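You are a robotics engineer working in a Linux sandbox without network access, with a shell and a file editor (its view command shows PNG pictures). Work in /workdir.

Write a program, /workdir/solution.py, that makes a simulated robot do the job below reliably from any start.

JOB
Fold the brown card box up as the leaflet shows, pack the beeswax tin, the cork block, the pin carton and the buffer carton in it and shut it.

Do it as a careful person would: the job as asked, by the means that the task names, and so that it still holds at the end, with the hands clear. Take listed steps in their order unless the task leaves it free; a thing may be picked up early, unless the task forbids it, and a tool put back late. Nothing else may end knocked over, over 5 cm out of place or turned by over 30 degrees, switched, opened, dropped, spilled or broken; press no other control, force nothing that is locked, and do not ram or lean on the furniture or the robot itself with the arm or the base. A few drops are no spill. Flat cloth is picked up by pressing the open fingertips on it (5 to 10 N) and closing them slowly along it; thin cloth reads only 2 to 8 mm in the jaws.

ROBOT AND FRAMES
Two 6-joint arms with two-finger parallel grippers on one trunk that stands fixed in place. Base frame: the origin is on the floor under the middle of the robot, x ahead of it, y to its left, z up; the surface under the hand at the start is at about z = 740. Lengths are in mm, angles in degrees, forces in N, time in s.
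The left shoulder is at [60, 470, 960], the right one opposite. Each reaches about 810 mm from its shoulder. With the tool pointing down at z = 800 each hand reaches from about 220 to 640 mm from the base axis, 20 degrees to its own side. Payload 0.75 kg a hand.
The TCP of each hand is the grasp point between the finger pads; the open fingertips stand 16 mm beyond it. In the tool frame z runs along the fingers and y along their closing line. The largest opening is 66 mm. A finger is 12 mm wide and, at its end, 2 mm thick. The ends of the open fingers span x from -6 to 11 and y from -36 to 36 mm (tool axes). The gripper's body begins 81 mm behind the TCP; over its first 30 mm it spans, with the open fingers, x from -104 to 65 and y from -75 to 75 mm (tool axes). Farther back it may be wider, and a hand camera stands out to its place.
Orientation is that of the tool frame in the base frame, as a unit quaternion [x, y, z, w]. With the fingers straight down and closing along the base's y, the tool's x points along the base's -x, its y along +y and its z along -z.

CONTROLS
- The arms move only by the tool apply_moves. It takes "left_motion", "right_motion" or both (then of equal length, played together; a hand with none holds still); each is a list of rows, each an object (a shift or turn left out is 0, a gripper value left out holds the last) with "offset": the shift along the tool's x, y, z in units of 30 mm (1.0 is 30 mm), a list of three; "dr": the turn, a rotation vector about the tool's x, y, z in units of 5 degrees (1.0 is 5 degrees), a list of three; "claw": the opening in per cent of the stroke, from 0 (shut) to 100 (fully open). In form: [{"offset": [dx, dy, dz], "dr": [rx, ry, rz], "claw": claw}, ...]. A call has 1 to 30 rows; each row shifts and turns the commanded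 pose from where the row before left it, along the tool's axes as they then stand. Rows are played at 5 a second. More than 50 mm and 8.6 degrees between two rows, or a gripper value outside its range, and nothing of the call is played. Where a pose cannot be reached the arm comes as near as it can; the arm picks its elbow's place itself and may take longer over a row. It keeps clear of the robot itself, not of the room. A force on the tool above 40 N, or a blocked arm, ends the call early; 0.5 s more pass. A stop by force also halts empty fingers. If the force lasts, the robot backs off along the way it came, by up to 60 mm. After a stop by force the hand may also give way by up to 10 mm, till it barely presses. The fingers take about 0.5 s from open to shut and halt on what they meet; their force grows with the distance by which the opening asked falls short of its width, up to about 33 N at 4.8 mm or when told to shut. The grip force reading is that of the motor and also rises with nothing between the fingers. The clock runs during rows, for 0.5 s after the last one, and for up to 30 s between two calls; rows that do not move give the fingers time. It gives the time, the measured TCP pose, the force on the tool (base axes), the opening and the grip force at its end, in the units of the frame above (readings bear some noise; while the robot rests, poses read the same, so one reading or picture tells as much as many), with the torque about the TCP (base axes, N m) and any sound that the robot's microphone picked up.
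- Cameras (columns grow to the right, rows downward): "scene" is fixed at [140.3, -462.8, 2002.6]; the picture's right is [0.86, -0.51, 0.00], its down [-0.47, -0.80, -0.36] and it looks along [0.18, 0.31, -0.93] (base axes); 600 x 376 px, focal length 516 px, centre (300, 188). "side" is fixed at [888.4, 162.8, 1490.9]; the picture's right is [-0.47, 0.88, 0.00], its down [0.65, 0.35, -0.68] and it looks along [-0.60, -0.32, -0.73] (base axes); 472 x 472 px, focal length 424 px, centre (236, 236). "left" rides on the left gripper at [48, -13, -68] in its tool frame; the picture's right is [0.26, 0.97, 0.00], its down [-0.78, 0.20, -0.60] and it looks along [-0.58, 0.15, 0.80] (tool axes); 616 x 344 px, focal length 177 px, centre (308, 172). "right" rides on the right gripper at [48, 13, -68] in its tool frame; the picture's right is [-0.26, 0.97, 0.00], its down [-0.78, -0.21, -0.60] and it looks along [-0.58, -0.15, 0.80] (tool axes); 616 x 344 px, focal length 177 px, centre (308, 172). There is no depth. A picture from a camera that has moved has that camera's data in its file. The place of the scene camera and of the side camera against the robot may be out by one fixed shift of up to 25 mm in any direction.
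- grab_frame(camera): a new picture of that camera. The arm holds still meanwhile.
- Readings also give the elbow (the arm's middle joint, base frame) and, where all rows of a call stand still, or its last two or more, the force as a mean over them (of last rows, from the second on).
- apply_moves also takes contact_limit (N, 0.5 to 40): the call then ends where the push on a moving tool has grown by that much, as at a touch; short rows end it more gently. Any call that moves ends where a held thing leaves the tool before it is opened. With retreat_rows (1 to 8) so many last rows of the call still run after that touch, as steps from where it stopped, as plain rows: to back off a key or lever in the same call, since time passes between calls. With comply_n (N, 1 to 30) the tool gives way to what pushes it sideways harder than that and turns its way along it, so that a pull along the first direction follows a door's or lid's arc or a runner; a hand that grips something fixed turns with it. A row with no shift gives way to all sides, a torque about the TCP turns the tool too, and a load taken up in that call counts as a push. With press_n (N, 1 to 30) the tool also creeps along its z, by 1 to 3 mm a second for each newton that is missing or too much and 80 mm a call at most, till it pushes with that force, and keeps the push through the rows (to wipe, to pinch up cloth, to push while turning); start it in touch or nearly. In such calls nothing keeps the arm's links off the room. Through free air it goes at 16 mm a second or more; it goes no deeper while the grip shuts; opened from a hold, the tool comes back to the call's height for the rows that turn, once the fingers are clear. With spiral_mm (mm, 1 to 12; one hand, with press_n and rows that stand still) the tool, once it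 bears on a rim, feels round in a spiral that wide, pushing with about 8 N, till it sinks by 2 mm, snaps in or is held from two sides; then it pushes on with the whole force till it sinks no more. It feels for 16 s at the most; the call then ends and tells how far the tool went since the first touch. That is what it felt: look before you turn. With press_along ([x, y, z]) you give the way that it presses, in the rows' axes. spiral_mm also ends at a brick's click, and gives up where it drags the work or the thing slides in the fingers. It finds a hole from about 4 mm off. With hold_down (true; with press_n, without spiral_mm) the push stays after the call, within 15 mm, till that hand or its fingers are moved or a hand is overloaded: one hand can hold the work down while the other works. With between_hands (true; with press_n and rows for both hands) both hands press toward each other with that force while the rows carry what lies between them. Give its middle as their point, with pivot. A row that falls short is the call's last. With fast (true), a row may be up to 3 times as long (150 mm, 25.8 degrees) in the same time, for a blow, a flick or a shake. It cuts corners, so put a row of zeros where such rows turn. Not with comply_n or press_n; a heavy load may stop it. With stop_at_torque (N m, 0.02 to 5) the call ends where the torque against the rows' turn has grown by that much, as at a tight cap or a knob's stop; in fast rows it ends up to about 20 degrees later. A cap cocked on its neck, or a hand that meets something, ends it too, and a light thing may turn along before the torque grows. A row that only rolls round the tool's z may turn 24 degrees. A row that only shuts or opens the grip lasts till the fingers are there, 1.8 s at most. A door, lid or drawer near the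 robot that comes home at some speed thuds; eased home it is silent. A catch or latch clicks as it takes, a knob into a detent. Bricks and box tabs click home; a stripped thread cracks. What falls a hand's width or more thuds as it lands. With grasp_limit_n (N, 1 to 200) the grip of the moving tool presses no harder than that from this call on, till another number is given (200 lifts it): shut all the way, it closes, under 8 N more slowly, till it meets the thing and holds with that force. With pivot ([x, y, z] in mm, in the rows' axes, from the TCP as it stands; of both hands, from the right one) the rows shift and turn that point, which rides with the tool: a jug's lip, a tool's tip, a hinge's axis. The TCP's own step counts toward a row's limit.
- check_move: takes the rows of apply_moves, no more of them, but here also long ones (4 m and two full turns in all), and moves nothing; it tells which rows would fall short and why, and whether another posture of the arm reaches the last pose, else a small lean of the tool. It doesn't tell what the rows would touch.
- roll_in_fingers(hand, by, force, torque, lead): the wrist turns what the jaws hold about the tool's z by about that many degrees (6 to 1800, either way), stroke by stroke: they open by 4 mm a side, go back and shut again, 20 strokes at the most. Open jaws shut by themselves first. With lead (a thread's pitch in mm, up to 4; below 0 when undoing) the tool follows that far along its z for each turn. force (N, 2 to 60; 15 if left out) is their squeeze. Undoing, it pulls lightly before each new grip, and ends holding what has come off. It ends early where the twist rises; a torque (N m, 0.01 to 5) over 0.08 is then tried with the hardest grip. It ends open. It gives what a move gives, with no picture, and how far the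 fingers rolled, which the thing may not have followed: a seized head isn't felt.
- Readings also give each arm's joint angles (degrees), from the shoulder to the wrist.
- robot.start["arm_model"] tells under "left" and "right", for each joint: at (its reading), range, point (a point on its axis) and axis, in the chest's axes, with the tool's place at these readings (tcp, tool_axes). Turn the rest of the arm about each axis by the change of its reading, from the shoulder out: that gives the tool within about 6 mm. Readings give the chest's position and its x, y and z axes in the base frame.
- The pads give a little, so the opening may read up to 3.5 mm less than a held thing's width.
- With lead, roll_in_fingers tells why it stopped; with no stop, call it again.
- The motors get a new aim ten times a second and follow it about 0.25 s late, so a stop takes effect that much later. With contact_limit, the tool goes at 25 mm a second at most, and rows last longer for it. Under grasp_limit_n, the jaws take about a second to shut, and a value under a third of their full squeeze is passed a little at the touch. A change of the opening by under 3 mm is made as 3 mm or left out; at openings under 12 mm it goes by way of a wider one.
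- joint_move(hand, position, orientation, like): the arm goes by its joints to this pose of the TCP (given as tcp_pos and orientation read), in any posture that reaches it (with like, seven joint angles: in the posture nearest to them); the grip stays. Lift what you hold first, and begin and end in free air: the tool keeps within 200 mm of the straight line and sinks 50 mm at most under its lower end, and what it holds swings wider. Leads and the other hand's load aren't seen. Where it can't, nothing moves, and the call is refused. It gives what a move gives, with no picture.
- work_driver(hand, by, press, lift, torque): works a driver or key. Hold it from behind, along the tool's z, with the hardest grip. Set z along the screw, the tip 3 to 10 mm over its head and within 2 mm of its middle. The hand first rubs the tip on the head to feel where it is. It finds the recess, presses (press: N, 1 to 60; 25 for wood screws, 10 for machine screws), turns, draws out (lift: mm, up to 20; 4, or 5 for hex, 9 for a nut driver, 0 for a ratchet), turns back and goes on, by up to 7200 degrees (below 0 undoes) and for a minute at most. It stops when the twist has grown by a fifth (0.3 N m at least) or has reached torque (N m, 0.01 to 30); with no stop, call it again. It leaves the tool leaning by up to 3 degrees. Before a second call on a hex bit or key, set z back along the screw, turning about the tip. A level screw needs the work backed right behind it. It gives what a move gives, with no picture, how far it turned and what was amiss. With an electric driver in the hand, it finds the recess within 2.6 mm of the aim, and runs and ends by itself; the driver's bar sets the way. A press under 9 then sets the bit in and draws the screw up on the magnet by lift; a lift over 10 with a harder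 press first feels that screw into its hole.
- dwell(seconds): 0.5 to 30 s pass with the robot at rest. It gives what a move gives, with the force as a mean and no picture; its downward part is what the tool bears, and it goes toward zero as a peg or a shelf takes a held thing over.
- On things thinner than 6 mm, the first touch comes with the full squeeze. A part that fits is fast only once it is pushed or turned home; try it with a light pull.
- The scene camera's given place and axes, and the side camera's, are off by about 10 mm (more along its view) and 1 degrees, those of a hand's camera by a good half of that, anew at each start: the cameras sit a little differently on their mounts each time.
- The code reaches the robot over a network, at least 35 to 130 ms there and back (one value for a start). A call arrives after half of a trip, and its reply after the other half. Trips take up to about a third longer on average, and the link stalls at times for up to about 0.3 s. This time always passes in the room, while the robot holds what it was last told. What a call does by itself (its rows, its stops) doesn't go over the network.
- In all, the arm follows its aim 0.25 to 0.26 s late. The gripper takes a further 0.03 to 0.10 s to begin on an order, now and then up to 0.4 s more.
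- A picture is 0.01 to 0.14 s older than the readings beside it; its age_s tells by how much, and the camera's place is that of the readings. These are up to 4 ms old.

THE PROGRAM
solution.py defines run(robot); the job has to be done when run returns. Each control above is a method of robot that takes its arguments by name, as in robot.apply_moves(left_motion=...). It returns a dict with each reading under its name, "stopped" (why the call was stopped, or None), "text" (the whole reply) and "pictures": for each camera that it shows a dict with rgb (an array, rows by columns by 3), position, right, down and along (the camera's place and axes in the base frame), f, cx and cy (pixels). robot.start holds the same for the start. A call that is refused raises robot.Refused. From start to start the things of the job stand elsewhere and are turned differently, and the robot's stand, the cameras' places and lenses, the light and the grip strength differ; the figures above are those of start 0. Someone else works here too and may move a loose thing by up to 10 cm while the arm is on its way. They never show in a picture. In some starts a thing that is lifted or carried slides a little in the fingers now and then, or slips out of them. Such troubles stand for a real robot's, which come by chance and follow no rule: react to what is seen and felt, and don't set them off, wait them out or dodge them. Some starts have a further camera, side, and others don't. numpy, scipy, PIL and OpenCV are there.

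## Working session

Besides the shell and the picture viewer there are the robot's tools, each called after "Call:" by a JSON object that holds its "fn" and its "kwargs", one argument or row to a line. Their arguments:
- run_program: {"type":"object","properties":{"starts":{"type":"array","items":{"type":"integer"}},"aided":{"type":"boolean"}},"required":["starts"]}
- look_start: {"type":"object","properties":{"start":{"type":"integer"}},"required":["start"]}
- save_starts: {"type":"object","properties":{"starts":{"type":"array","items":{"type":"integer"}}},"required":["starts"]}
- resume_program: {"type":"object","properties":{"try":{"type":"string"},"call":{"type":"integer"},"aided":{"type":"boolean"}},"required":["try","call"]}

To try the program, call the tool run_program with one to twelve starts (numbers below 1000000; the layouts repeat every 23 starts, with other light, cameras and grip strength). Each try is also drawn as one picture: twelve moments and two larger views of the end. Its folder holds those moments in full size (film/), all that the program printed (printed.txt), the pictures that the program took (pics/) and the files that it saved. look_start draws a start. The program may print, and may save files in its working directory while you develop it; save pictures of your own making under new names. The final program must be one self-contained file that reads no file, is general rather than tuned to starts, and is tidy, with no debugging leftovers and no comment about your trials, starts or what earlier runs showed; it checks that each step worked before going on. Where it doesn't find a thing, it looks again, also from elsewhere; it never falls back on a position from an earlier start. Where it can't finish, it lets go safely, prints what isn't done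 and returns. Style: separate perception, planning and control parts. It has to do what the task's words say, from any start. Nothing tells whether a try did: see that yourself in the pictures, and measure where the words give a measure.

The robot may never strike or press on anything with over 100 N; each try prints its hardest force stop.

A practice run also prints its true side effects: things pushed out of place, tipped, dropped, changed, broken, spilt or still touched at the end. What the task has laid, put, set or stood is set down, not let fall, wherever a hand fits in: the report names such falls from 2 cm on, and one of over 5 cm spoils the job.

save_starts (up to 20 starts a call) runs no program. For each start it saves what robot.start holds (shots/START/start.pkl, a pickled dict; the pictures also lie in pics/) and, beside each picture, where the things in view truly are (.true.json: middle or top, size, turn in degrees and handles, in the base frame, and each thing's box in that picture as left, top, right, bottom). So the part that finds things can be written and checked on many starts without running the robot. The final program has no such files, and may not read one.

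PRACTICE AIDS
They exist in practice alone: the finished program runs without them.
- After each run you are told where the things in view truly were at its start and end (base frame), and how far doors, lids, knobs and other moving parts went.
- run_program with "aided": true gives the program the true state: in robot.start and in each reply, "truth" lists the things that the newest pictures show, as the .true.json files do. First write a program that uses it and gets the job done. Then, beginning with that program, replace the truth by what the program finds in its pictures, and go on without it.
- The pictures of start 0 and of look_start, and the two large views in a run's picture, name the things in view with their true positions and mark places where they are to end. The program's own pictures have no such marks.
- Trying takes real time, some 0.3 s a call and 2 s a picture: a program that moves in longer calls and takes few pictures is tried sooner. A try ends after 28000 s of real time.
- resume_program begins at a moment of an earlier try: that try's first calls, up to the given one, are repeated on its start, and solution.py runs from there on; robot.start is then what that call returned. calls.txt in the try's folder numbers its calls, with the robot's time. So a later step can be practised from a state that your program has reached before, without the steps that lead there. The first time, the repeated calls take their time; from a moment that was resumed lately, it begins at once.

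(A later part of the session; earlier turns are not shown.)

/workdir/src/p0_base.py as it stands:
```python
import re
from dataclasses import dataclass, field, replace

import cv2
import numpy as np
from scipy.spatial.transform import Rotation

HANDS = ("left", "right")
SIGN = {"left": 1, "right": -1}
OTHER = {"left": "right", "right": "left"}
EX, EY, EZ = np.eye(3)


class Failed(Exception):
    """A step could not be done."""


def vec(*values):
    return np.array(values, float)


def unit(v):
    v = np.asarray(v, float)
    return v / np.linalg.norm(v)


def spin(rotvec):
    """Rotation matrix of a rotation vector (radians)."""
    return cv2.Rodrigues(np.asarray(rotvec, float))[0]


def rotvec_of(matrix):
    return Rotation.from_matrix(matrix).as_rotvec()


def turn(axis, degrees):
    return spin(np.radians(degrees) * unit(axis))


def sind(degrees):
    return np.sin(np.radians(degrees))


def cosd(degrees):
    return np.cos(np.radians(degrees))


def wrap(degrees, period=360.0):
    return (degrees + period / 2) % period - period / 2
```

```bash
cd /workdir; cat src/p3_control.py; cat dv.py
```

```text
from p0_base import *

# ----------------------------------------------------------------------------
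# Control
# ----------------------------------------------------------------------------

TIP = 16.0          # fingertips beyond the TCP
STROKE = 66.0       # largest opening
JOINTS = [0, 1, 3, 4, 5, 6]
STIFFNESS = vec(66, 300, 250, 50, 50, 20)                   # N m / rad
FRICTION = np.radians([0.10, 0.10, 0.42, 0.15, 0.24, 0.17])  # lag of a moving joint
SAG = np.radians([0.0, 0.05, 0.45, 0.0, 0.0, 0.0])          # rest beyond the command
FRICTION_BY_REACH = np.radians([0, 1.55, 0, 0, 0, 0]) / 1000  # more of both for each mm
SAG_BY_REACH = np.radians([0, 2.1, 0, 0, 0, 0]) / 1000


class Chain:
    """Kinematics of one arm, up to the middle between the fingertips."""

    def __init__(self, model, chest):
        self.rest = np.radians(np.array(model["at"])[JOINTS])
        self.limits = np.radians(np.array(model["range"])[JOINTS])
        self.points = np.array(model["point"])[JOINTS] + chest
        self.axes = np.array([unit(a) for a in np.array(model["axis"])[JOINTS]])
        self.tool = Rotation.from_matrix(np.array(model["tool_axes"]).T).as_matrix()
        self.tip = np.array(model["tcp"]) + chest + TIP * self.tool[:, 2]

    def forward(self, q):
        """Tip, tool axes and Jacobian at the joint angles q."""
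        rot, shift = np.eye(3), np.zeros(3)
        points, axes = np.zeros((6, 3)), np.zeros((6, 3))
        for i in range(6):
            points[i], axes[i] = rot @ self.points[i] + shift, rot @ self.axes[i]
            rot = rot @ spin(self.axes[i] * (q[i] - self.rest[i]))
            shift = points[i] - rot @ self.points[i]
        tip = rot @ self.tip + shift
        return tip, rot @ self.tool, np.vstack([np.cross(axes, tip - points).T, axes.T])

    def inverse(self, tip, rot, q):
        """Joint angles near q for a pose, and by how much they miss it."""
        weight = vec(1, 1, 1, 200, 200, 200)
        for _ in range(60):
            at, axes, jac = self.forward(q)
            miss = weight * np.r_[tip - at, rotvec_of(rot @ axes.T)]
            if np.linalg.norm(miss) < 0.02:
                break
            jac = jac * weight[:, None]
            step = np.linalg.solve(jac.T @ jac + 25 * np.eye(6), jac.T @ miss)
            q = np.clip(q + step / max(1, np.abs(step).max() / 0.3), *self.limits.T)
        return q, np.linalg.norm(miss)


@dataclass
class Goal:
    """Where the middle between the fingertips is to be, and how it is to push."""
    tip: np.ndarray
    rot: np.ndarray
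    gap: float = 0.0
    force: np.ndarray = field(default_factory=lambda: np.zeros(3))

    def moved(self, shift):
        return replace(self, tip=self.tip + shift)

    def toward(self, other, part):
        swing = rotvec_of(other.rot @ self.rot.T)
        return Goal(self.tip + part * (other.tip - self.tip), spin(part * swing) @ self.rot,
                    self.gap + part * (other.gap - self.gap),
                    self.force + part * (other.force - self.force))


class Arm:
    """One soft arm: turns goals into rows, allowing for sag, friction and give."""

    def __init__(self, hand, reading):
        self.hand = hand
        self.chain = Chain(reading["arm_model"][hand], np.array(reading["chest position"]))
        self.shift = np.zeros(3)    # true tip minus the tip as read
        self.twist = np.eye(3)      # true tool axes from those read
        self.sag = SAG.copy()
        self.slip = np.zeros(6)     # the way each joint last moved, -1 to 1
        self.q = self.chain.rest
        self.read(reading)
        self.restart()

    def read(self, reading):
        self.read_rot = Rotation.from_quat(reading[self.hand + "_orientation"]).as_matrix()
        self.read_tip = np.array(reading[self.hand + "_tcp_pos"]) + TIP * self.read_rot[:, 2]
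        near = np.radians(np.array(reading[self.hand + "_joint angles"])[JOINTS])
        self.q = self.chain.inverse(self.read_tip, self.read_rot, near)[0]
        self.gap = reading[self.hand + "_grip_width"]
        self.push = -np.array(reading[self.hand + "_wrist_force"])

    def restart(self):
        """Take the pose as read for the command, as the robot does after a stop."""
        self.command = self.tcp_at(self.q - self.droop(self.q))
        self.aim = self.q.copy()
        self.goal = Goal(self.tip, self.rot, self.gap)

    @property
    def tip(self):
        return self.read_tip + self.shift

    @property
    def rot(self):
        return self.twist @ self.read_rot

    def solve(self, goal, near=None):
        near = self.aim if near is None else near
        return self.chain.inverse(goal.tip - self.shift, self.twist.T @ goal.rot, near)

    def steps(self, goal, step, swing):
        angle = np.degrees(np.linalg.norm(rotvec_of(goal.rot @ self.goal.rot.T)))
        return int(np.ceil(max(np.linalg.norm(goal.tip - self.goal.tip) / step, angle / swing,
                               np.linalg.norm(goal.force - self.goal.force) / 6, 1e-3)))

    def command_for(self, goal):
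        """Joint command that brings the arm on to a goal close to the last one."""
        q, miss = self.solve(goal)
        if miss > 3:
            raise Failed(f"the {self.hand} hand cannot reach {np.round(goal.tip)}")
        lever = self.chain.forward(q)[2][:3].T / 1000 / STIFFNESS[:, None]
        give = lever @ goal.force
        motion = q - self.aim + 0.3 * lever @ (goal.force - self.goal.force)
        self.slip = np.clip(self.slip + motion / np.radians(0.08), -1, 1)
        self.aim, self.goal = q, goal
        lag = (FRICTION + self.reach(q) * FRICTION_BY_REACH) * self.slip
        return self.tcp_at(q - self.droop(q) + lag + give)

    def tcp_at(self, q):
        tip, rot, _ = self.chain.forward(q)
        return tip - TIP * rot[:, 2], rot

    def reach(self, q):
        """Lever of the gripper's weight about the shoulder."""
        _, rot, jac = self.chain.forward(q)
        return abs(jac[2, 1] - np.cross(jac[3:, 1], 130 * rot[:, 2])[2])

    def droop(self, q):
        return self.sag + self.reach(q) * SAG_BY_REACH

    def way_to(self, command):
        """Shift and turn, in the units of a row, from the last command to this one."""
        position, rot = self.command
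        return (rot.T @ (command[0] - position) / 30,
                np.degrees(rotvec_of(rot.T @ command[1])) / 5)

    def row(self, command, part, gap):
        """A row that goes the given part of the way to a command."""
        offset, swing = (np.round(part * v, 2) for v in self.way_to(command))
        position, rot = self.command
        self.command = position + rot @ offset * 30, rot @ spin(np.radians(swing * 5))
        return {"offset": offset.tolist(), "dr": swing.tolist(),
                "claw": float(np.clip(100 * gap / STROKE, 0, 100))}

    def adopt(self, force):
        """The goal of staying where the tip has come to bear, pushing with this force."""
        self.goal = replace(self.goal, tip=self.tip, force=force)
        self.aim = self.solve(self.goal)[0]
        return self.goal

    def learn_sag(self):
        """In free air, whatever is left of the miss is sag."""
        self.sag += 0.6 * (self.q - self.aim)


class Rig:
    """Both arms."""

    def __init__(self, robot):
        self.robot = robot
        self.reading = robot.start
        self.arms = {hand: Arm(hand, robot.start) for hand in HANDS}

    def __getitem__(self, hand):
        return self.arms[hand]

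    def take(self, reading):
        self.reading = reading
        for arm in self.arms.values():
            arm.read(reading)

    def jump(self, hand, goal):
        """Go by the joints through free air; this also sets the command afresh."""
        arm = self[hand]
        q = arm.solve(goal, arm.chain.rest)[0]
        tip, rot, _ = arm.chain.forward(q)
        before = arm.q
        self.take(self.robot.joint_move(
            hand=hand, position=(tip - TIP * rot[:, 2]).tolist(),
            orientation=Rotation.from_matrix(rot).as_quat().tolist(),
            like=np.insert(np.degrees(q), 2, 0.0).tolist()))
        arm.restart()
        arm.command = tip - TIP * rot[:, 2], rot
        arm.slip = np.sign(arm.q - before)
        arm.sag = SAG.copy()

    def move(self, paths, step=35.0, swing=6.5, rest=0, carrying=False, **options):
        """Play goals, or lists of them, by hand. Tells whether all was played."""
        paths = {h: p if isinstance(p, list) else [p] for h, p in paths.items()}
        stages = [{hand: path[min(i, len(path) - 1)] for hand, path in paths.items()}
                  for i in range(max(map(len, paths.values())))]
        for _ in range(5):
            held = {h: arm.goal for h, arm in self.arms.items() if arm.goal.force.any()}
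            left = self.play(stages, step, swing, rest, options)
            if not left:
                return True
            if carrying or "left the tool" not in self.reading["stopped"]:
                break
            stages = [{**held, **stage} for stage in left]
        return False

    def play(self, stages, step, swing, rest, options):
        """Gives the stages that a stop has left unplayed."""
        rows, stage_of_row = {hand: [] for hand in stages[0]}, []
        for i, ends in enumerate(stages + rest * stages[-1:]):
            starts = {hand: self[hand].goal for hand in ends}
            count = max(self[hand].steps(end, step, swing) for hand, end in ends.items())
            for k in range(1, count + 1):
                added = self.add_rows(rows, {h: starts[h].toward(ends[h], k / count) for h in ends})
                stage_of_row += added * [min(i, len(stages) - 1)]
        for i in range(0, len(stage_of_row), 30):
            motions = {hand + "_motion": rows[hand][i:i + 30] for hand in rows}
            self.take(self.robot.apply_moves(**motions, **options))
            if self.reading["stopped"]:
                for arm in self.arms.values():
                    arm.restart()
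                row = re.search(r"row (\d+)", self.reading["text"])
                return stages[stage_of_row[i + (int(row[1]) - 1 if row else 0)]:]
        return []

    def add_rows(self, rows, goals):
        ends = {hand: self[hand].command_for(goal) for hand, goal in goals.items()}
        longest = max(np.linalg.norm(v) for h in goals for v in self[h].way_to(ends[h]))
        count = int(longest / 1.6) + 1
        for left in range(count, 0, -1):
            for hand, end in ends.items():
                rows[hand].append(self[hand].row(end, 1 / left, goals[hand].gap))
        return count

    def place(self, paths, within=3.0, **options):
        """Move through free air and settle on the last goal."""
        done = self.move(paths, **options)
        for last in (False, False, True):
            if not done:
                break
            for hand in paths:
                self[hand].learn_sag()
            paths = {h: self[h].goal for h in paths
                     if np.linalg.norm(self[h].tip - self[h].goal.tip) > within}
            if last or not paths:
                break
            done = self.move(paths)
        return done

    def feel(self, hand, path=None, newtons=3.0, **options):
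        """Keep the fingertips lightly on what lies below, first letting them sink on to it."""
        arm = self[hand]
        done = self.move({hand: path or arm.goal}, press_n=newtons,
                         press_along=(-arm.command[1][2]).tolist(), **options)
        if done:
            crept = (arm.tip[2] - arm.goal.tip[2]) * EZ
            arm.command = arm.command[0] + crept, arm.command[1]
            arm.goal = arm.goal.moved(crept)
            arm.aim = arm.solve(arm.goal)[0]
        return done

    def land(self, hand, depth=20.0):
        """Sink till the fingertips bear on something."""
        arm = self[hand]
        floor = arm.tip[2] - depth
        while arm.tip[2] > floor:
            before = arm.tip[2]
            if not self.feel(hand, newtons=4.0, rest=7):
                return False
            if arm.push[2] < -5 or before - arm.tip[2] < 0.5:
                return True
        return False

    def press(self, hand, newtons):
        """Bear down on the spot where the fingertips stand."""
        arm = self[hand]
        force = -(newtons - 3) * EZ
        for _ in range(3):
            if not self.move({hand: replace(arm.goal, force=force)}):
                return False
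            missing = newtons + arm.push[2]
            if abs(missing) < 4:
                break
            force = force - 0.8 * missing * EZ
        return True
"""development harness: logs every call"""
import sys,pickle,os
sys.path.insert(0,'/workdir/src')
from p0_base import *
import p3_control as C
from p3_control import Goal,Rig
np.set_printoptions(precision=1,suppress=True,linewidth=200)
SHORT={'left side':'LS','right side':'RS','left front ear':'LFE','right front ear':'RFE','left back ear':'LBE','right back ear':'RBE','front wall':'FW','wall top':'WT','inner wall':'IW','back wall':'BW','lid':'LID','lid flap':'FLAP','left lid wing':'LW','right lid wing':'RW'}
_log=open('log.txt','w')
def log(*a):
    _log.write(' '.join(str(x) for x in a)+'\n'); _log.flush()
def f(v,n=0): return '('+','.join('%.*f'%(n,x) for x in v)+')'
class Spy:
    def __init__(s,robot,n0=0):
        s.r=robot; s.start=dict(robot.start); s.Refused=robot.Refused; s.n=n0; s.T={}; s.rig=None; s.tag=''; s.old={}; s.pics=[]; s.quiet=False; s.finger={}; s.rec=[]; s.onlid=0
        if 'arm_model' not in s.start: s.start['arm_model']=pickle.load(open('/workdir/shots/0/start.pkl','rb'))['arm_model']
        s.upd(s.start)
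    def upd(s,r):
        s.now={t['name']:t for t in r.get('truth',[])}; s.T.update(s.now)
    def ang(s,k):
        n=[a for a,b in SHORT.items() if b==k][0]; return s.T.get('brown card box '+n,{}).get('now',0.)
    def box(s):
        b=s.T['brown card box']; return vec(b['centre'][0],b['centre'][1],740.),b['yaw']+90
    def state(s,all=False):
        new={}
        b=s.T.get('brown card box')
        if b: new['box']='%g,%g,%g/y%g/t%g'%(*b['centre'],b['yaw']+90,b['tilt'])
        for k,v in SHORT.items():
            if 'brown card box '+k in s.T: new[v]=('%.1f' if 0.4<abs(s.T['brown card box '+k]['now'])<20 else '%.0f')%(s.T['brown card box '+k]['now']+1e-3)
        o=' '.join('%s=%s'%(k,v) for k,v in new.items() if (all or s.old.get(k,'0')!=v) and not (v=='-0' and s.old.get(k,'0')=='0'))
        s.old={k:('0' if v=='-0' else v) for k,v in new.items()}; return o
    def __getattr__(s,name):
        fn=getattr(s.r,name)
        def call(**kw):
            r=fn(**kw); s.n+=1; s.upd(r); o='#%d %s'%(s.n,s.tag); s.tag=''
            if name=='grab_frame':
                o+=' pic '+kw['camera']
                if s.rig: s.pics.append(dict(n=s.n,cam=kw['camera'],pic=r['pictures'][kw['camera']],truth=dict(s.T),now=list(s.now),reading={k:v for k,v in s.rig.reading.items() if k not in('pictures','text','truth','arm_model')}))
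            elif s.rig:
                for h in HANDS:
                    if h+'_motion' in kw or kw.get('hand')==h:
                        a=s.rig[h]; R=Rotation.from_quat(r[h+'_orientation']).as_matrix(); tip=np.array(r[h+'_tcp_pos'])+16*R[:,2]+a.shift
                        c,y=s.frame if s.onlid else s.box() if 'brown card box' in s.T else (np.zeros(3),0); B=turn(EZ,-y)
                        fg=s.finger.get(h); off=0 if fg is None else np.sign(R[:,1]@B.T@fg)*r[h+'_grip_width']/2*R[:,1]
                        o+=' %s%s e%s P%s %s'%(h[0].upper(),f(B@(tip+off-c),1 if fg is not None else 0),f(B@(tip-a.goal.tip),1),f(-B@np.array(r[h+'_wrist_force'])),'' if r[h+'_grip_width']>64.5 or r[h+'_grip_width']<1 else 'w%.0f'%r[h+'_grip_width'])
                extra=[l for l in r['text'].split('\n') if l and not l.startswith(('left','right','time','chest','stops so','stopped'))]
                o+=' '+' '.join(extra)[:200]
            st=s.state()
            if s.rig and name=='apply_moves':
                s.rec.append({h:dict(c=s.rig[h].command,s=s.rig[h].slip.copy(),Fff=s.rig[h].goal.force,moved=h+'_motion' in kw,opt=[k for k in kw if 'motion' not in k],stopped=r['stopped'],**{k:r[h+'_'+k] for k in('tcp_pos','orientation','wrist_force','moment','joint angles')}) for h in HANDS})
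            if not s.quiet or r['stopped']: log(o,'|',st,(r['stopped'] or '')[:160])
            return r
        return call
    def save(s): pickle.dump((s.start['arm_model'],s.rec),open('rec.pkl','wb')); pickle.dump(s.pics,open('pics.pkl','wb'))
```

```bash
cd /workdir; sed -n 1,330p ex.py
```

```text
from dv import *
def tool(lx,ly,close):
    """fingers leaning by lx, ly degrees toward +X, +Y; close = direction of the tool's y"""
    z=unit([np.tan(np.radians(lx)),np.tan(np.radians(ly)),-1]); y=unit(np.array(close,float)-z*(z@close))
    return np.column_stack([np.cross(y,z),y,z])
class X:
    def __init__(s,robot,n0=0,run=None):
        s.spy=Spy(robot,n0); s.rig=Rig(s.spy); s.spy.rig=s.rig; s.snap={}
        if run:
            import glob
            s.rig.arms,T=pickle.loads(pickle.load(open(glob.glob('/workdir/runs/%s*/snap.pkl'%run)[0],'rb'))[n0]); s.spy.T={**T,**s.spy.T}
            s.rig.take(robot.start)
        s.loc()
    def mark(s):
        s.snap[s.spy.n]=pickle.dumps((s.rig.arms,s.spy.T)); pickle.dump(s.snap,open('snap.pkl','wb'))
    def loc(s):
        if getattr(s.spy,'onlid',0): return s.lidframe()
        s.c,y=s.spy.box(); s.B=turn(EZ,y)
    def g(s,p,R,gap=0,F=(0,0,0),finger=0):
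        """finger: direction (box frame) that picks the finger whose tip is at p"""
        p=np.array(p,float)
        if not np.isscalar(finger): p=p-np.sign(R[:,1]@finger)*gap/2*R[:,1]
        return Goal(s.c+s.B@p,s.B@R,gap,s.B@np.array(F,float))
    def mv(s,tag='',**kw):
        s.spy.tag=tag; s.ok(s.rig.move({h:kw.pop(h) for h in HANDS if h in kw},**kw))
    def pl(s,tag='',**kw):
        s.spy.tag=tag; s.ok(s.rig.place({h:kw.pop(h) for h in HANDS if h in kw},**kw))
    def ok(s,v):
        if not v: s.pic('scene','left','right'); raise Failed('stopped')
        s.mark()
    def pic(s,*cams):
        for c in cams: s.spy.grab_frame(camera=c)
        s.spy.save(); s.mark()
    def sync(s):
        for h in HANDS:
            a=s.rig[h]; s.rig.jump(h,Goal(a.tip+[0,0,5],a.rot,a.gap))
        s.spy.grab_frame(camera='scene'); s.loc(); log(s.spy.state(True))
    def feel(s,tag,h,*a,**kw):
        s.spy.tag=tag; return s.rig.feel(h,*a,**kw)
    def hold(s,h,p,R,F=20):
        p=vec(p[0],p[1],3); a=s.rig[h]
        s.pl('hold',**{h:s.g(p+[0,0,7],R)})
        s.spy.tag='touch'; s.rig.land(h); s.spy.tag='press'; s.rig.press(h,F)
        s.loc()
    def lift(s,h,z=70):
        a=s.rig[h]; g=replace(a.goal,force=np.zeros(3))
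        s.pl('lift',within=9,**{h:[g,g.moved(vec(0,0,740+z-g.tip[2]))]})
    def scoop(s,h,hinge,out,r,k,tilt=10,N=10,tops=(14,28,45),ly=0):
        hinge=vec(hinge[0],hinge[1],0); out=np.array(out,float); a=s.rig[h]; s.spy.finger={h:out}
        R=tool(-tilt*out[0],-tilt*out[1]+ly,EY if out@EX==0 else -EX*SIGN[h]); P=hinge+(r+7)*out
        e=lambda th:s.B@(out*cosd(th)+EZ*sind(th))
        F=lambda th:(1.0+0.8*k*min(th,7.5+0.425*th)/r*1000)*e(th+90)-N*e(th)
        for i in range(4):
            s.loc()
            s.pl('over',**{h:[s.g(P+40*EZ,R,66,finger=out),s.g(P+7*EZ,R,66,finger=out)]})
            s.spy.tag='land'; s.rig.land(h); z0=a.tip[2]
            s.feel('slide',h,a.goal.moved(-11*e(0)),step=1.5,rest=2)
            s.mv('load',**{h:a.adopt(-N*e(0)-2*EZ)}); p0=a.tip; t=0
            for top in tops:
                g=a.goal
                s.mv('arc%d'%top,step=4,**{h:[replace(g.moved(r*(e(u)-e(t))),force=F(u)) for u in np.linspace(t,top,4)]})
                p=a.tip-p0+r*e(0); p[2]=a.tip[2]-z0; t=np.degrees(np.arctan2(p[2],p@e(0))); rr=np.hypot(p[2],p@e(0)); log('   t %.0f r %.1f'%(t,rr))
                held=rr>r-7
                if not held: log('SLIPPED'); break
            g=replace(a.goal,force=np.zeros(3))
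            s.pl('off',within=9,step=10,**{h:[g.moved(8*e(0)),g.moved(22*e(0)+10*EZ)]})
            if held: return
        s.ok(False)
    def sweep(s,h,hinge,out,r0,k,peak,stops=(),r=33,wait=0,tilt=30,ly=0):
        hinge=vec(hinge[0],hinge[1],1.5); out=np.array(out,float); a=s.rig[h]; s.spy.finger={h:out}
        R=tool(-tilt*out[0],-tilt*out[1]+ly,EY if out@EX==0 else -EX*SIGN[h])
        s.pl('over',**{h:[s.g(hinge+(r0+10)*out+25*EZ,R,66,finger=out)]})
        def at(th,f=1):
            e=out*cosd(th)+EZ*sind(th); n=-out*sind(th)+EZ*cosd(th)
            return s.g(hinge+r*e-1.5*n,R,66,f*(k*(7.5+0.425*th)/r*1000*np.clip((th-10)/40,0,1)*n),out)
        s.mv('under',step=6,**{h:[s.g(hinge+(r0+8)*out+3*EZ,R,66,finger=out),at(6)]})
        t0=6; s.at=at
        for b in (*stops,peak):
            s.mv('arc%d'%b,step=6,**{h:[at(t) for t in np.linspace(t0,b,int((b-t0)/10)+2)[1:]]}); t0=b
        if wait: s.spy.dwell(seconds=wait)
        s.pl('back',within=9,step=12,**{h:[at(t,0) for t in np.linspace(peak,55,5)]+[at(55,0).moved(s.B@(8*out+50*EZ))]})
        s.spy.finger={}
    def take_hold(s,h,X0=0,Y0=45,F=23):
        sg=SIGN[h]; o=OTHER[h]; Rh=tool(0,20*sg,EY)
        s.pl('ready',within=9,**{o:s.g((X0,-sg*Y0,80),Rh),h:s.g((X0,sg*158,80),tool(0,-12*sg,EY),66,finger=sg*EY)})
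        s.hold(o,(X0,-sg*Y0),Rh,F)
    def side(s,h,peak=125):
        sg=SIGN[h]; s.take_hold(h)
        s.scoop(h,(0,sg*106.5),sg*EY,43.2,0.0062)
        s.sweep(h,(0,sg*106.5),sg*EY,43.2,0.0062,peak,wait=30)
        s.lift(OTHER[h])
    def ear(s,h,fx,peak=150,r=30,z=24,lean=4,stops=(),wait=20):
        sg=SIGN[h]; axis=turn(EX,-sg*lean)@EZ; root=vec(fx*58.3,sg*106.5,1.5); R0=turn(EX,-sg*lean)@tool(0,0,EY)
        def at(ph,gap=0,up=0):
            T=turn(axis,-sg*fx*ph); return s.g(root+T@(r*fx*EX)+(z+up)*axis,T@R0,gap)
        ph0=s.spy.ang(h[0].upper()+('FE' if fx<0 else 'BE'))
        s.pl('over',**{h:[at(ph0,50,50).moved(s.B@(6*sg*EY))]})
        s.mv('down',**{h:[at(ph0,50).moved(s.B@(6*sg*EY))]},step=15)
        s.mv('grip',**{h:[at(ph0,20),at(ph0)]},rest=3)
        for b in (*stops,peak):
            s.mv('ear%d'%b,**{h:[at(p) for p in np.linspace(ph0,b,int((b-ph0)/12)+2)[1:]]}); ph0=b
        s.spy.dwell(seconds=wait)
        s.mv('back',**{h:[at(p) for p in np.linspace(peak,75,4)[1:]]})
        s.mv('open',**{h:[at(75,30)]},rest=3)
        s.pl('up',within=9,**{h:[at(75,30,60)]})
    def pitch(s,top=90,L0=43,Xg=-15,zg=21,F=8,extra=4,xs=(410,395,274)):
        hinge=vec(-61.5,0,1.5); h0=(s.c+s.B@hinge)[0]
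        def at(h,ps,gap=0,f=0,up=0,back=False):
            sg=SIGN[h]; S=turn(EX,-sg*10); T=turn(EY,-ps); R=S@tool(-L0,0,EY)
            p=vec(Xg,sg*106.5,1.5)+zg*S@EZ-up*R[:,2]
            dx=(np.interp(ps,[12,55],[xs[2],xs[1]]) if back else np.interp(ps,[10,36,45,top],[h0,xs[0],xs[0],xs[1]]))-h0
            return s.g(hinge+T@(p-hinge),turn(EY,-np.interp(ps,[15,40],[0,extra]))@T@R,gap,-f*EZ).moved(dx*EX)
        both=lambda fn:{h:fn(h) for h in HANDS}
        s.pl('over',**both(lambda h:[at(h,0,36,up=70)]))
        s.mv('down',step=15,**both(lambda h:[at(h,0,36)]))
        s.mv('grip',rest=3,**both(lambda h:[at(h,0)]))
        a=0
        for b in (28,45,65,top):
            s.mv('pitch%d'%b,swing=4,step=12,**both(lambda h:[at(h,p,0,np.interp(p,[35,70],[0,F])) for p in np.linspace(a,b,5)[1:]])); a=b
        s.pic('side'); s.spy.dwell(seconds=30)
        s.mv('return',swing=4,**both(lambda h:[at(h,p,back=True) for p in np.linspace(top,5,18)[1:]]))
        s.mv('open',rest=2,**both(lambda h:[at(h,5,30,back=True)]))
        s.pl('up',within=9,**both(lambda h:[replace(at(h,15,30,back=True),tip=s.rig[h].goal.tip+[10,0,70])]))
    def roll(s,h,Y=40,rB=26,d=14):
        from p1_model import panel_frames
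        sg=SIGN[h]; o=OTHER[h]; Rh=tool(-10,22*sg,EY); R=lambda l:tool(l,-10*sg,sg*EX)
        s.pl('ready',within=9,**{o:s.g((22,-sg*52,90),Rh),h:s.g((-90,sg*(Y+20),130),R(-12),66)})
        s.hold(o,(22,-sg*52),Rh,20); s.spy.finger={h:-EX}; fw0=s.spy.ang('FW')
        def on(fw,al,r,off):
            T,t=panel_frames({'front wall':fw,'wall top':min(al*.7,90),'inner wall':al-min(al*.7,90)})['inner wall']
            return T@vec(-111.1-r,sg*Y,-off)+t,T@EZ
        def edge(fw,F=0,out=0):
            l=np.interp(fw,[fw0,88],[-12,12]); E,n=on(fw,0,39.4,0)
            return s.g(E-d*vec(-sind(l+4),0,cosd(l+4))-out*EX,R(l),66,F*n,-EX)
        def pad(al,l,F):
            B,n=on(84,al,rB,1); return s.g(B,R(l),66,F*n,-EX)
        s.pl('over',**{h:[edge(fw0,0,8).moved(vec(6,0,35)),edge(fw0,0,8)]})
        s.mv('fw',step=6,swing=4,**{h:[edge(t,3) for t in np.linspace(fw0,84,6)]})
        s.mv('p50',step=6,**{h:[pad(15,18,4),pad(30,22,4),pad(50,25,5)]})
        s.mv('p100',step=6,**{h:[pad(70,25,5),pad(90,25,6)]}); s.spy.dwell(seconds=30)
        s.pl('back',within=9,**{h:[pad(60,25,0),pad(30,22,0),pad(30,22,0).moved(vec(-45,0,0)),pad(30,22,0).moved(vec(-50,0,40))]})
        s.pic('side',o); s.loc()
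        fw0=s.spy.ang('FW'); al0=s.spy.ang('WT')+s.spy.ang('IW'); s.spy.finger={h:EX}
        def at(fw,al,xA=None,lean=0,off=2,F=0,Fx=0):
            B,n=on(fw,al,rB,off)
            return s.g(B,R(lean),0 if xA is None else np.clip((B[0]-xA)/cosd(lean),0,66),F*n+Fx*EX,EX)
        s.pl('over',**{h:[at(fw0,al0,None,20,14).moved(40*EZ),at(fw0,al0,None,20,14)]})
        s.mv('a45',step=6,**{h:[at(fw0,al0,None,20,2,2),at((fw0+84)/2,al0+8,None,20,2,3),at(84,al0+18,None,20,2,4)]})
        s.mv('a90',step=6,**{h:[at(84,75,-84,17,1,F=5),at(84,90,-84,15,0,F=6)]})
        s.mv('a120',step=5,**{h:[at(87,105,-74,15,0,F=8),at(90,120,-66,12,0,F=8)]}); s.pic('side',o)
    def tuck(s,h,tag,pts,Y=40,**kw):
        """pts: (inner finger X, z, outer finger X, lean, Fx, Fz)"""
        sg=SIGN[h]; s.spy.finger={h:EX}
        s.mv(tag,step=4,swing=3,**kw,**{h:[s.g((x,sg*Y,z),tool(l,-10*sg,sg*EX),max(0,(x-xa)/cosd(l)),(fx,0,fz),EX) for x,z,xa,l,fx,fz in pts]})
    def unroll(s,h):
        s.tuck(h,'rot',[(-58,19,-58,-8,4,0)],rest=2)
        s.mv('open',rest=2,**{h:replace(s.rig[h].goal,gap=30,force=np.zeros(3))}); s.spy.finger={}
        s.lift(h,100); o=OTHER[h]; s.mv('drag',step=8,**{o:s.rig[o].goal.moved(vec(-28,0,0))}); s.lift(o,100); s.loc()
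    def backear(s,h,peak=148,r=37,z=29,wait=20):
        sg=SIGN[h]; o=OTHER[h]; root=vec(58.3,sg*106.5,0); Rh=tool(0,22*sg,EY)
        def at(ph,gap=0,up=0):
            T=turn(EZ,-sg*ph); return s.g(root+T@(r*EX)+(z+up)*EZ,T@tool(15,0,EY),gap)
        s.pl('ready',within=9,**{o:s.g((-10,-sg*48,90),Rh),h:at(0,36,60)})
        s.hold(o,(-10,-sg*48),Rh,15)
        s.pl('over',**{h:at(0,36,30)})
        s.mv('down',**{h:[at(0,36)]},step=15)
        s.mv('grip',**{h:[at(0)]},rest=3)
        s.mv('ear',**{h:[at(p) for p in np.linspace(0,peak,14)[1:]]})
        s.spy.dwell(seconds=wait)
        s.mv('back',**{h:[at(p) for p in np.linspace(peak,92,6)[1:]]})
        s.mv('open',**{h:[at(92,24)]},rest=3)
        s.pl('up',within=9,**{h:[at(92,24,60)]}); s.lift(o,90)
    def lidframe(s):
        t=s.spy.T['brown card box back wall']; y=-unit(vec(*t['axis'][:2],0)); s.B=np.column_stack([np.cross(y,EZ),y,EZ]); s.c=vec(*t['pivot'][:2],740)-61.5*s.B[:,0]; s.spy.frame=s.c,np.degrees(np.arctan2(s.B[1,0],s.B[0,0]))
    def pitch2(s,top=92,L0=40,Xg=15,zg=22,F=7,hx=288,rest=46):
        hinge=vec(61.5,0,1.5); h0=(s.c+s.B@hinge)[0]
        def at(h,ps,gap=0,f=0,up=0,back=False):
            sg=SIGN[h]; T=turn(EY,ps); R=turn(EX,-sg*3)@tool(L0,0,EY)
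            p=vec(Xg,sg*106.5,zg)-up*R[:,2]
            dx=(hx if back else np.interp(ps,[8,50],[h0,hx]))-h0
            return s.g(hinge+T@(p-hinge),T@R,gap,-f*EZ).moved(dx*EX)
        both=lambda fn:{h:fn(h) for h in HANDS}
        s.pl('high',within=9,**both(lambda h:[s.g((0,SIGN[h]*120,130),tool(10,0,EY),36)]))
        s.pl('over',**both(lambda h:[at(h,0,36).moved(45*EZ)]))
        s.mv('down',step=15,**both(lambda h:[at(h,0,36)]))
        s.mv('grip',rest=3,**both(lambda h:[at(h,0)]))
        a=0
        for b in (20,45,65,top):
            s.mv('pitch%d'%b,swing=4,step=12,**both(lambda h:[at(h,p,0,np.interp(p,[35,70],[0,F])) for p in np.linspace(a,b,5)[1:]])); a=b
        s.pic('side'); s.spy.dwell(seconds=30)
        s.mv('return',swing=4,**both(lambda h:[at(h,p,back=True) for p in np.linspace(top,rest,10)[1:]]))
        s.mv('open',rest=2,**both(lambda h:[at(h,rest,30,back=True)]))
        s.pl('up',within=9,**both(lambda h:[at(h,rest,30,up=70,back=True)]))
    def wing(s,h,peak=140):
        sg=SIGN[h]; o=OTHER[h]; Rh=tool(0,20*sg,EY)
        s.pl('ready',within=9,**{o:s.g((174,-sg*45,80),Rh),h:s.g((174,sg*150,80),tool(0,-12*sg,EY),66,finger=sg*EY)})
        s.hold(o,(174,-sg*45),Rh,23)
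        s.scoop(h,(174,sg*102),sg*EY,35,0.0055)
        s.sweep(h,(174,sg*102),sg*EY,35,0.0055,peak,r=26,wait=30,stops=(90,))
        s.lift(o)
    def flap(s,h,peak=130):
        sg=SIGN[h]; o=OTHER[h]; Rh=tool(10,22*sg,EY)
        s.pl('ready',within=9,**{o:s.g((160,-sg*50,80),Rh),h:s.g((255,sg*40,80),tool(-10,-10*sg,-sg*EX),66,finger=EX)})
        s.hold(o,(160,-sg*50),Rh,23)
        s.scoop(h,(217.5,sg*30),EX,35,0.0065,ly=-10*sg)
        s.sweep(h,(217.5,sg*30),EX,35,0.0065,peak,r=26,wait=30,stops=(90,),tilt=22,ly=-12*sg)
        s.lift(o)
    def touch(s,h,z=-2):
        """sink by position till the tip stalls"""
        a=s.rig[h]; s.mv('sink',step=4,**{h:a.goal.moved(z*EZ)})
        for _ in range(6):
            z0=a.tip[2]; s.mv('sink',**{h:a.goal.moved(-3*EZ)})
            if a.push[2]<-9 or (z0-a.tip[2]<0.7 and a.tip[2]-a.goal.tip[2]>3): return
    def scoop2(s,h,hinge,out,r,M,tilt=10,N=14,tops=(15,30,45),ly=0,back=0.4):
        hinge=vec(hinge[0],hinge[1],0); out=np.array(out,float); a=s.rig[h]; s.spy.finger={h:out}; o=OTHER[h]; b=s.rig[o]
        R=tool(-tilt*out[0],-tilt*out[1]+ly,EY if out@EX==0 else -EX*SIGN[h]); P=hinge+(r+7)*out
        e=lambda th:s.B@(out*cosd(th)+EZ*sind(th))
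        F=lambda th:M*min(th/12,1)*(0.7+0.3*th/90)/r*1000*e(th+90)-N*e(th); held0=b.goal
        for i in range(3):
            s.loc()
            s.pl('over',**{h:[s.g(P+40*EZ,R,66,finger=out),s.g(P+7*EZ,R,66,finger=out)]})
            s.touch(h,-7); z0=a.tip[2]; g=a.adopt(-4*EZ)
            s.mv('slide',step=2,**{h:replace(g.moved(-7*e(0)),force=-4*EZ-3*e(0))})
            s.mv('load',**{h:replace(a.goal,force=-3*EZ-N*e(0)),o:replace(held0,force=held0.force+back*N*e(0))}); p0=a.tip; t=0
            a.adopt(a.goal.force)
            for top in tops:
                g=a.goal
                s.mv('arc%d'%top,step=4,**{h:[replace(g.moved(r*(e(u)-e(t))),force=F(u)) for u in np.linspace(t,top,4)]})
                p=a.tip-p0+r*e(0); p[2]=a.tip[2]-z0; t=np.degrees(np.arctan2(p[2],p@e(0))); rr=np.hypot(p[2],p@e(0)); log('   t %.0f r %.1f'%(t,rr))
                held=rr>r-9
                if not held: log('SLIPPED'); break
            g=replace(a.goal,force=np.zeros(3))
            s.mv('off',step=10,**{h:[g.moved(8*e(0)),g.moved(22*e(0)+10*EZ)],o:held0})
            if held: return
        s.ok(False)
    def sweep2(s,h,hinge,out,r0,M,peak,stops=(),r=26,wait=30,tilt=30,ly=0,t0=6):
        hinge=vec(hinge[0],hinge[1],1.5); out=np.array(out,float); a=s.rig[h]; s.spy.finger={h:out}
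        R=tool(-tilt*out[0],-tilt*out[1]+ly,EY if out@EX==0 else -EX*SIGN[h])
        def at(th,f=1):
            e=out*cosd(th)+EZ*sind(th); n=-out*sind(th)+EZ*cosd(th)
            return s.g(hinge+r*e-1.5*n,R,66,f*(M*(0.7+0.3*th/90)/r*1000*np.clip((th-5)/40,0,1)*n),out)
        if t0<10:
            s.pl('over',**{h:[s.g(hinge+(r0+10)*out+25*EZ,R,66,finger=out)]})
            s.mv('under',step=6,**{h:[s.g(hinge+(r0+8)*out+3*EZ,R,66,finger=out),at(t0)]})
        for b in (*stops,peak):
            s.mv('arc%d'%b,step=6,**{h:[at(t) for t in np.linspace(t0,b,int((b-t0)/10)+2)[1:]]}); t0=b
        if wait: s.spy.dwell(seconds=wait)
        s.mv('back',step=12,**{h:[at(t,0) for t in np.linspace(peak,55,5)]+[at(55,0).moved(s.B@(8*out+50*EZ))]})
        s.spy.finger={}
    def wing2(s,h,peak=135):
        sg=SIGN[h]; o=OTHER[h]; Rh=tool(0,20*sg,EY)
        s.rig.jump(o,s.g((174,-sg*60,90),Rh)); s.rig.jump(h,s.g((174,sg*155,80),tool(0,-12*sg,EY),66,finger=sg*EY))
        s.mv('gap',**{h:replace(s.rig[h].goal,gap=66),o:replace(s.rig[o].goal,gap=0)})
        s.hold(o,(174,-sg*45),Rh,23)
        s.scoop2(h,(174,sg*102),sg*EY,35,0.2)
        s.sweep2(h,(174,sg*102),sg*EY,35,0.2,peak,stops=(60,90))
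        s.lift(o)
    def flap2(s,h,Y=40,peak=132,px=305,wait=30):
        sg=SIGN[h]; o=OTHER[h]; Rh=tool(0,22*sg,EY); s.loc(); b0=s.spy.ang('BW'); P=vec(61.5,sg*Y,1.5)
        u=lambda t:vec(cosd(t),0,sind(t)); R=lambda l,ly=0:tool(l,-sg*ly,sg*EX)
        E=P+191*u(b0)
        s.rig.jump(o,s.g((-15,-sg*55,100),Rh)); s.mv('gap',**{o:replace(s.rig[o].goal,gap=0)})
        s.hold(o,(-15,-sg*55),Rh,15); s.spy.finger={h:EX}
        s.rig.jump(h,s.g(E+[-30,0,45],R(5,15),66)); 
        s.pl('down',within=6,**{h:[s.g(E+[14,0,20],R(3,15),66,finger=EX),s.g(E+[14,0,-26],R(0,15),66,finger=EX)]})
        s.mv('raise',step=12,**{h:[s.g(P+164*u(t)+2*u(t-90),R(np.interp(t,[b0,72],[0,-14]),np.interp(t,[b0,72],[15,0])),66,finger=EX) for t in np.linspace(b0+4,72,5)]})
        s.mv('grip',**{h:[s.g(P+164*u(72)+2*u(-18),R(-16),g,finger=EX) for g in (50,35,20,4)]+[s.g(P+164*u(72),R(-16),0)]},rest=3); s.spy.finger={}
        s.pic('side'); s.lift(o,90); s.pl('away',within=9,**{o:s.g((40,-sg*200,140),Rh)})
        s.flap3(h,Y,peak,px,wait)
    def flap3(s,h,Y=40,peak=132,px=315,wait=30):
        sg=SIGN[h]; P=vec(61.5,sg*Y,1.5); u=lambda t:vec(cosd(t),0,sind(t)); R=lambda l,ly=0:tool(l,-sg*ly,sg*EX)
        p0=(s.c+s.B@vec(61.5,0,0))[0]
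        def at(t,fl,gap=0,up=0):
            f=np.interp(fl,[2,15],[0,4])
            return s.g(P+156*u(t)+(8+up)*u(t+fl),R(t+fl-90),gap,-f*EZ*(gap==0)).moved((px-p0)*EX)
        s.mv('carry',step=15,**{h:at(72,2)})
        for a,b in((72,50),(50,25),(25,3)):
            s.mv('lower',step=15,swing=4,**{h:[at(t,np.interp(t,[3,25,50,72],[peak,85,40,2])) for t in np.linspace(a,b,5)]})
        s.pic('side'); s.spy.dwell(seconds=wait)
        s.mv('back',**{h:[at(2,f) for f in np.linspace(peak,80,6)]})
        s.mv('open',rest=2,**{h:at(2,80,24)}); s.pl('up',within=9,**{h:at(2,80,24,60)})
    def flatten(s,h,peak=168,Y=50,r=27,wait=30):
        sg=SIGN[h]; a=s.rig[h]; H=vec(217.5,sg*Y,1.5); u=lambda t:vec(cosd(t),0,sind(t))
        def at(th,off=1.5,f=1): return s.g(H+r*u(th)-off*u(th+90),tool(np.interp(th,[80,150],[0,15]),-12*sg,sg*EX),0,f*np.interp(th,[80,130,170],[0,9,12])*u(th+90))
        s.pl('over',within=5,**{h:[at(80,22).moved(50*EZ),at(80,22)]})
        for a0,b in((80,130),(130,peak)): s.mv('flat',step=6,**{h:[at(t) for t in np.linspace(a0,b,5)]})
        s.spy.dwell(seconds=wait)
        s.mv('back',step=12,**{h:[at(t,4,0) for t in np.linspace(peak,90,5)]+[at(90,10,0).moved(50*EZ)]})
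    def tip(s,h,Y=50,px=350,top=44):
        sg=SIGN[h]; P=vec(61.5,sg*Y,1.5); u=lambda t:vec(cosd(t),0,sind(t)); fl=s.spy.ang('FLAP'); p0=(s.c+s.B@vec(61.5,0,0))[0]
        def at(t,gap=0,up=0):
            f=fl+3
            return s.g(P+156*u(t)+(14+up)*u(t+f),tool(t+f-90,0,sg*EX),gap).moved(np.interp(t,[10,top],[0,px-p0])*EX)
        s.pl('over',**{h:at(0,30,50)}); s.mv('down',step=15,**{h:at(0,30)}); s.mv('grip',rest=3,**{h:at(0)})
        s.mv('tip',step=15,**{h:[at(t) for t in np.linspace(0,top,8)]})
        s.mv('open',rest=2,**{h:at(top,30)}); s.pl('up',within=9,**{h:at(top,30,50)}); s.spy.onlid=0; s.loc()
    def shut(s,h,Y=45,z=3):
        sg=SIGN[h]; o=OTHER[h]; s.loc(); P=vec(61.5,sg*Y,1.5); u=lambda t:vec(cosd(t),0,sind(t)); b0=s.spy.ang('BW'); R=lambda l:tool(l,0,sg*EX)
        Rh=tool(25,24*sg,EY); s.rig.jump(o,s.g((-20,-sg*80,110),Rh)); s.mv('gap',**{o:replace(s.rig[o].goal,gap=0)})
        s.hold(o,(5,-sg*58),Rh,12); s.spy.finger={h:EX}; H=P+157*u(b0)
        s.rig.jump(h,s.g(H+[-20,0,70],R(0)))
        s.pl('down',within=6,**{h:[s.g(H+[14,0,45],R(0),66,finger=EX),s.g(H+[14,0,-16],R(0),66,finger=EX)]})
        s.mv('raise',step=12,**{h:[s.g(P+157*u(t)+[2,0,-16],R(np.interp(t,[55,88],[0,-18])),66,np.interp(t,[b0,90],[0,2])*u(t+90),finger=EX) for t in np.linspace(b0+2,88,8)]})
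        def at(g,gap=23,l=None,F=None,b=90):
            e=u(180-g); l=np.interp(g,[0,15,35,90],[-5,0,22,-26]) if l is None else l
            F=np.interp(g,[0,40,60,85],[4,4,4,3])*u(np.interp(g,[0,40,85],[-95,-100,-130])) if F is None else F
            return s.g(P+43.2*u(b)+100*e+1.5*u(90-g),R(l),gap,F,finger=EX)
        s.mv('vee',step=8,**{h:[at(84,66,F=-2*EX),at(84,40,F=-2*EX),at(84,23,F=-2*EX),at(80)]},rest=2); s.pic('side')
        g=replace(s.rig[o].goal,force=np.zeros(3)); s.pl('leave',within=9,**{o:[g,g.moved(-120*g.rot[:,2])]}); s.pl('leave',within=9,**{o:s.g((-40,-sg*200,160),Rh)})
        a=80
        for b in (60,40,25,15,8,0):
            s.mv('lid%d'%b,step=8,swing=4,**{h:[at(t) for t in np.linspace(a,b,4)]}); a=b
        s.pic('side'); s.mv('press',**{h:at(0,F=-12*EZ)},rest=2); s.spy.dwell(seconds=10); s.pic('side')
        s.mv('ease',**{h:at(0,F=0*EZ)},rest=2); s.mv('ease',**{h:at(8,F=0*EZ)},rest=2);  s.mv('ease',**{h:at(25,F=0*EZ)},rest=2)
        s.pl('up',within=9,**{h:s.rig[h].goal.moved(60*EZ)}); s.spy.dwell(seconds=10)
    def shut2(s,h,Y=45,F=14):
        sg=SIGN[h]; o=OTHER[h]; s.loc(); P=vec(61.5,-sg*Y,1.5); u=lambda t:vec(cosd(t),0,sind(t)); b0=s.spy.ang('BW')
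        Rh=tool(0,55*sg,-sg*EX); b=s.rig[o]; T=vec(-18,-sg*94,46)
        s.rig.jump(o,s.g(T+[0,-sg*20,60],Rh)); s.pl('over',**{o:s.g(T+[0,0,8],Rh,36)})
        s.touch(o,-8); b.adopt(-4*EZ); s.rig.press(o,F); s.loc()
        R=lambda ly:tool(0,-sg*ly,EY); H=P+157*u(b0)
        s.rig.jump(h,s.g(H+[-10,0,70],R(25))); s.mv('gap',**{h:replace(s.rig[h].goal,gap=0)})
        s.pl('down',within=6,**{h:[s.g(H+[24,0,45],R(25)),s.g(H+[24,0,-20],R(25))]})
        s.mv('raise',step=12,**{h:[s.g(P+157*u(t)+[11,0,-20],R(25),0,np.interp(t,[b0,90],[0,2])*u(t+90)) for t in np.linspace(b0+2,90,8)]})
        def at(g,F=None,ly=None):
            F=3*u(np.interp(g,[0,45,90],[-100,-115,-170])) if F is None else F
            return s.g(P*[1,np.interp(g,[10,45],[0,1]),1]*0+P+43.2*EZ+93*u(180-g)+1.5*u(90-g)+np.interp(g,[74,90],[5.5,10])*EX,R(25),0,F)
        s.mv('lid70',step=8,**{h:[at(t) for t in np.linspace(88,70,4)]}); s.mv('lid48',step=8,**{h:[at(t) for t in np.linspace(70,48,4)]}); s.pic('side')
        g=replace(b.goal,force=np.zeros(3)); s.pl('leave',within=9,**{o:[g,g.moved(6*EZ),g.moved(-60*g.rot[:,2]+10*EZ)]})
        a=48
```

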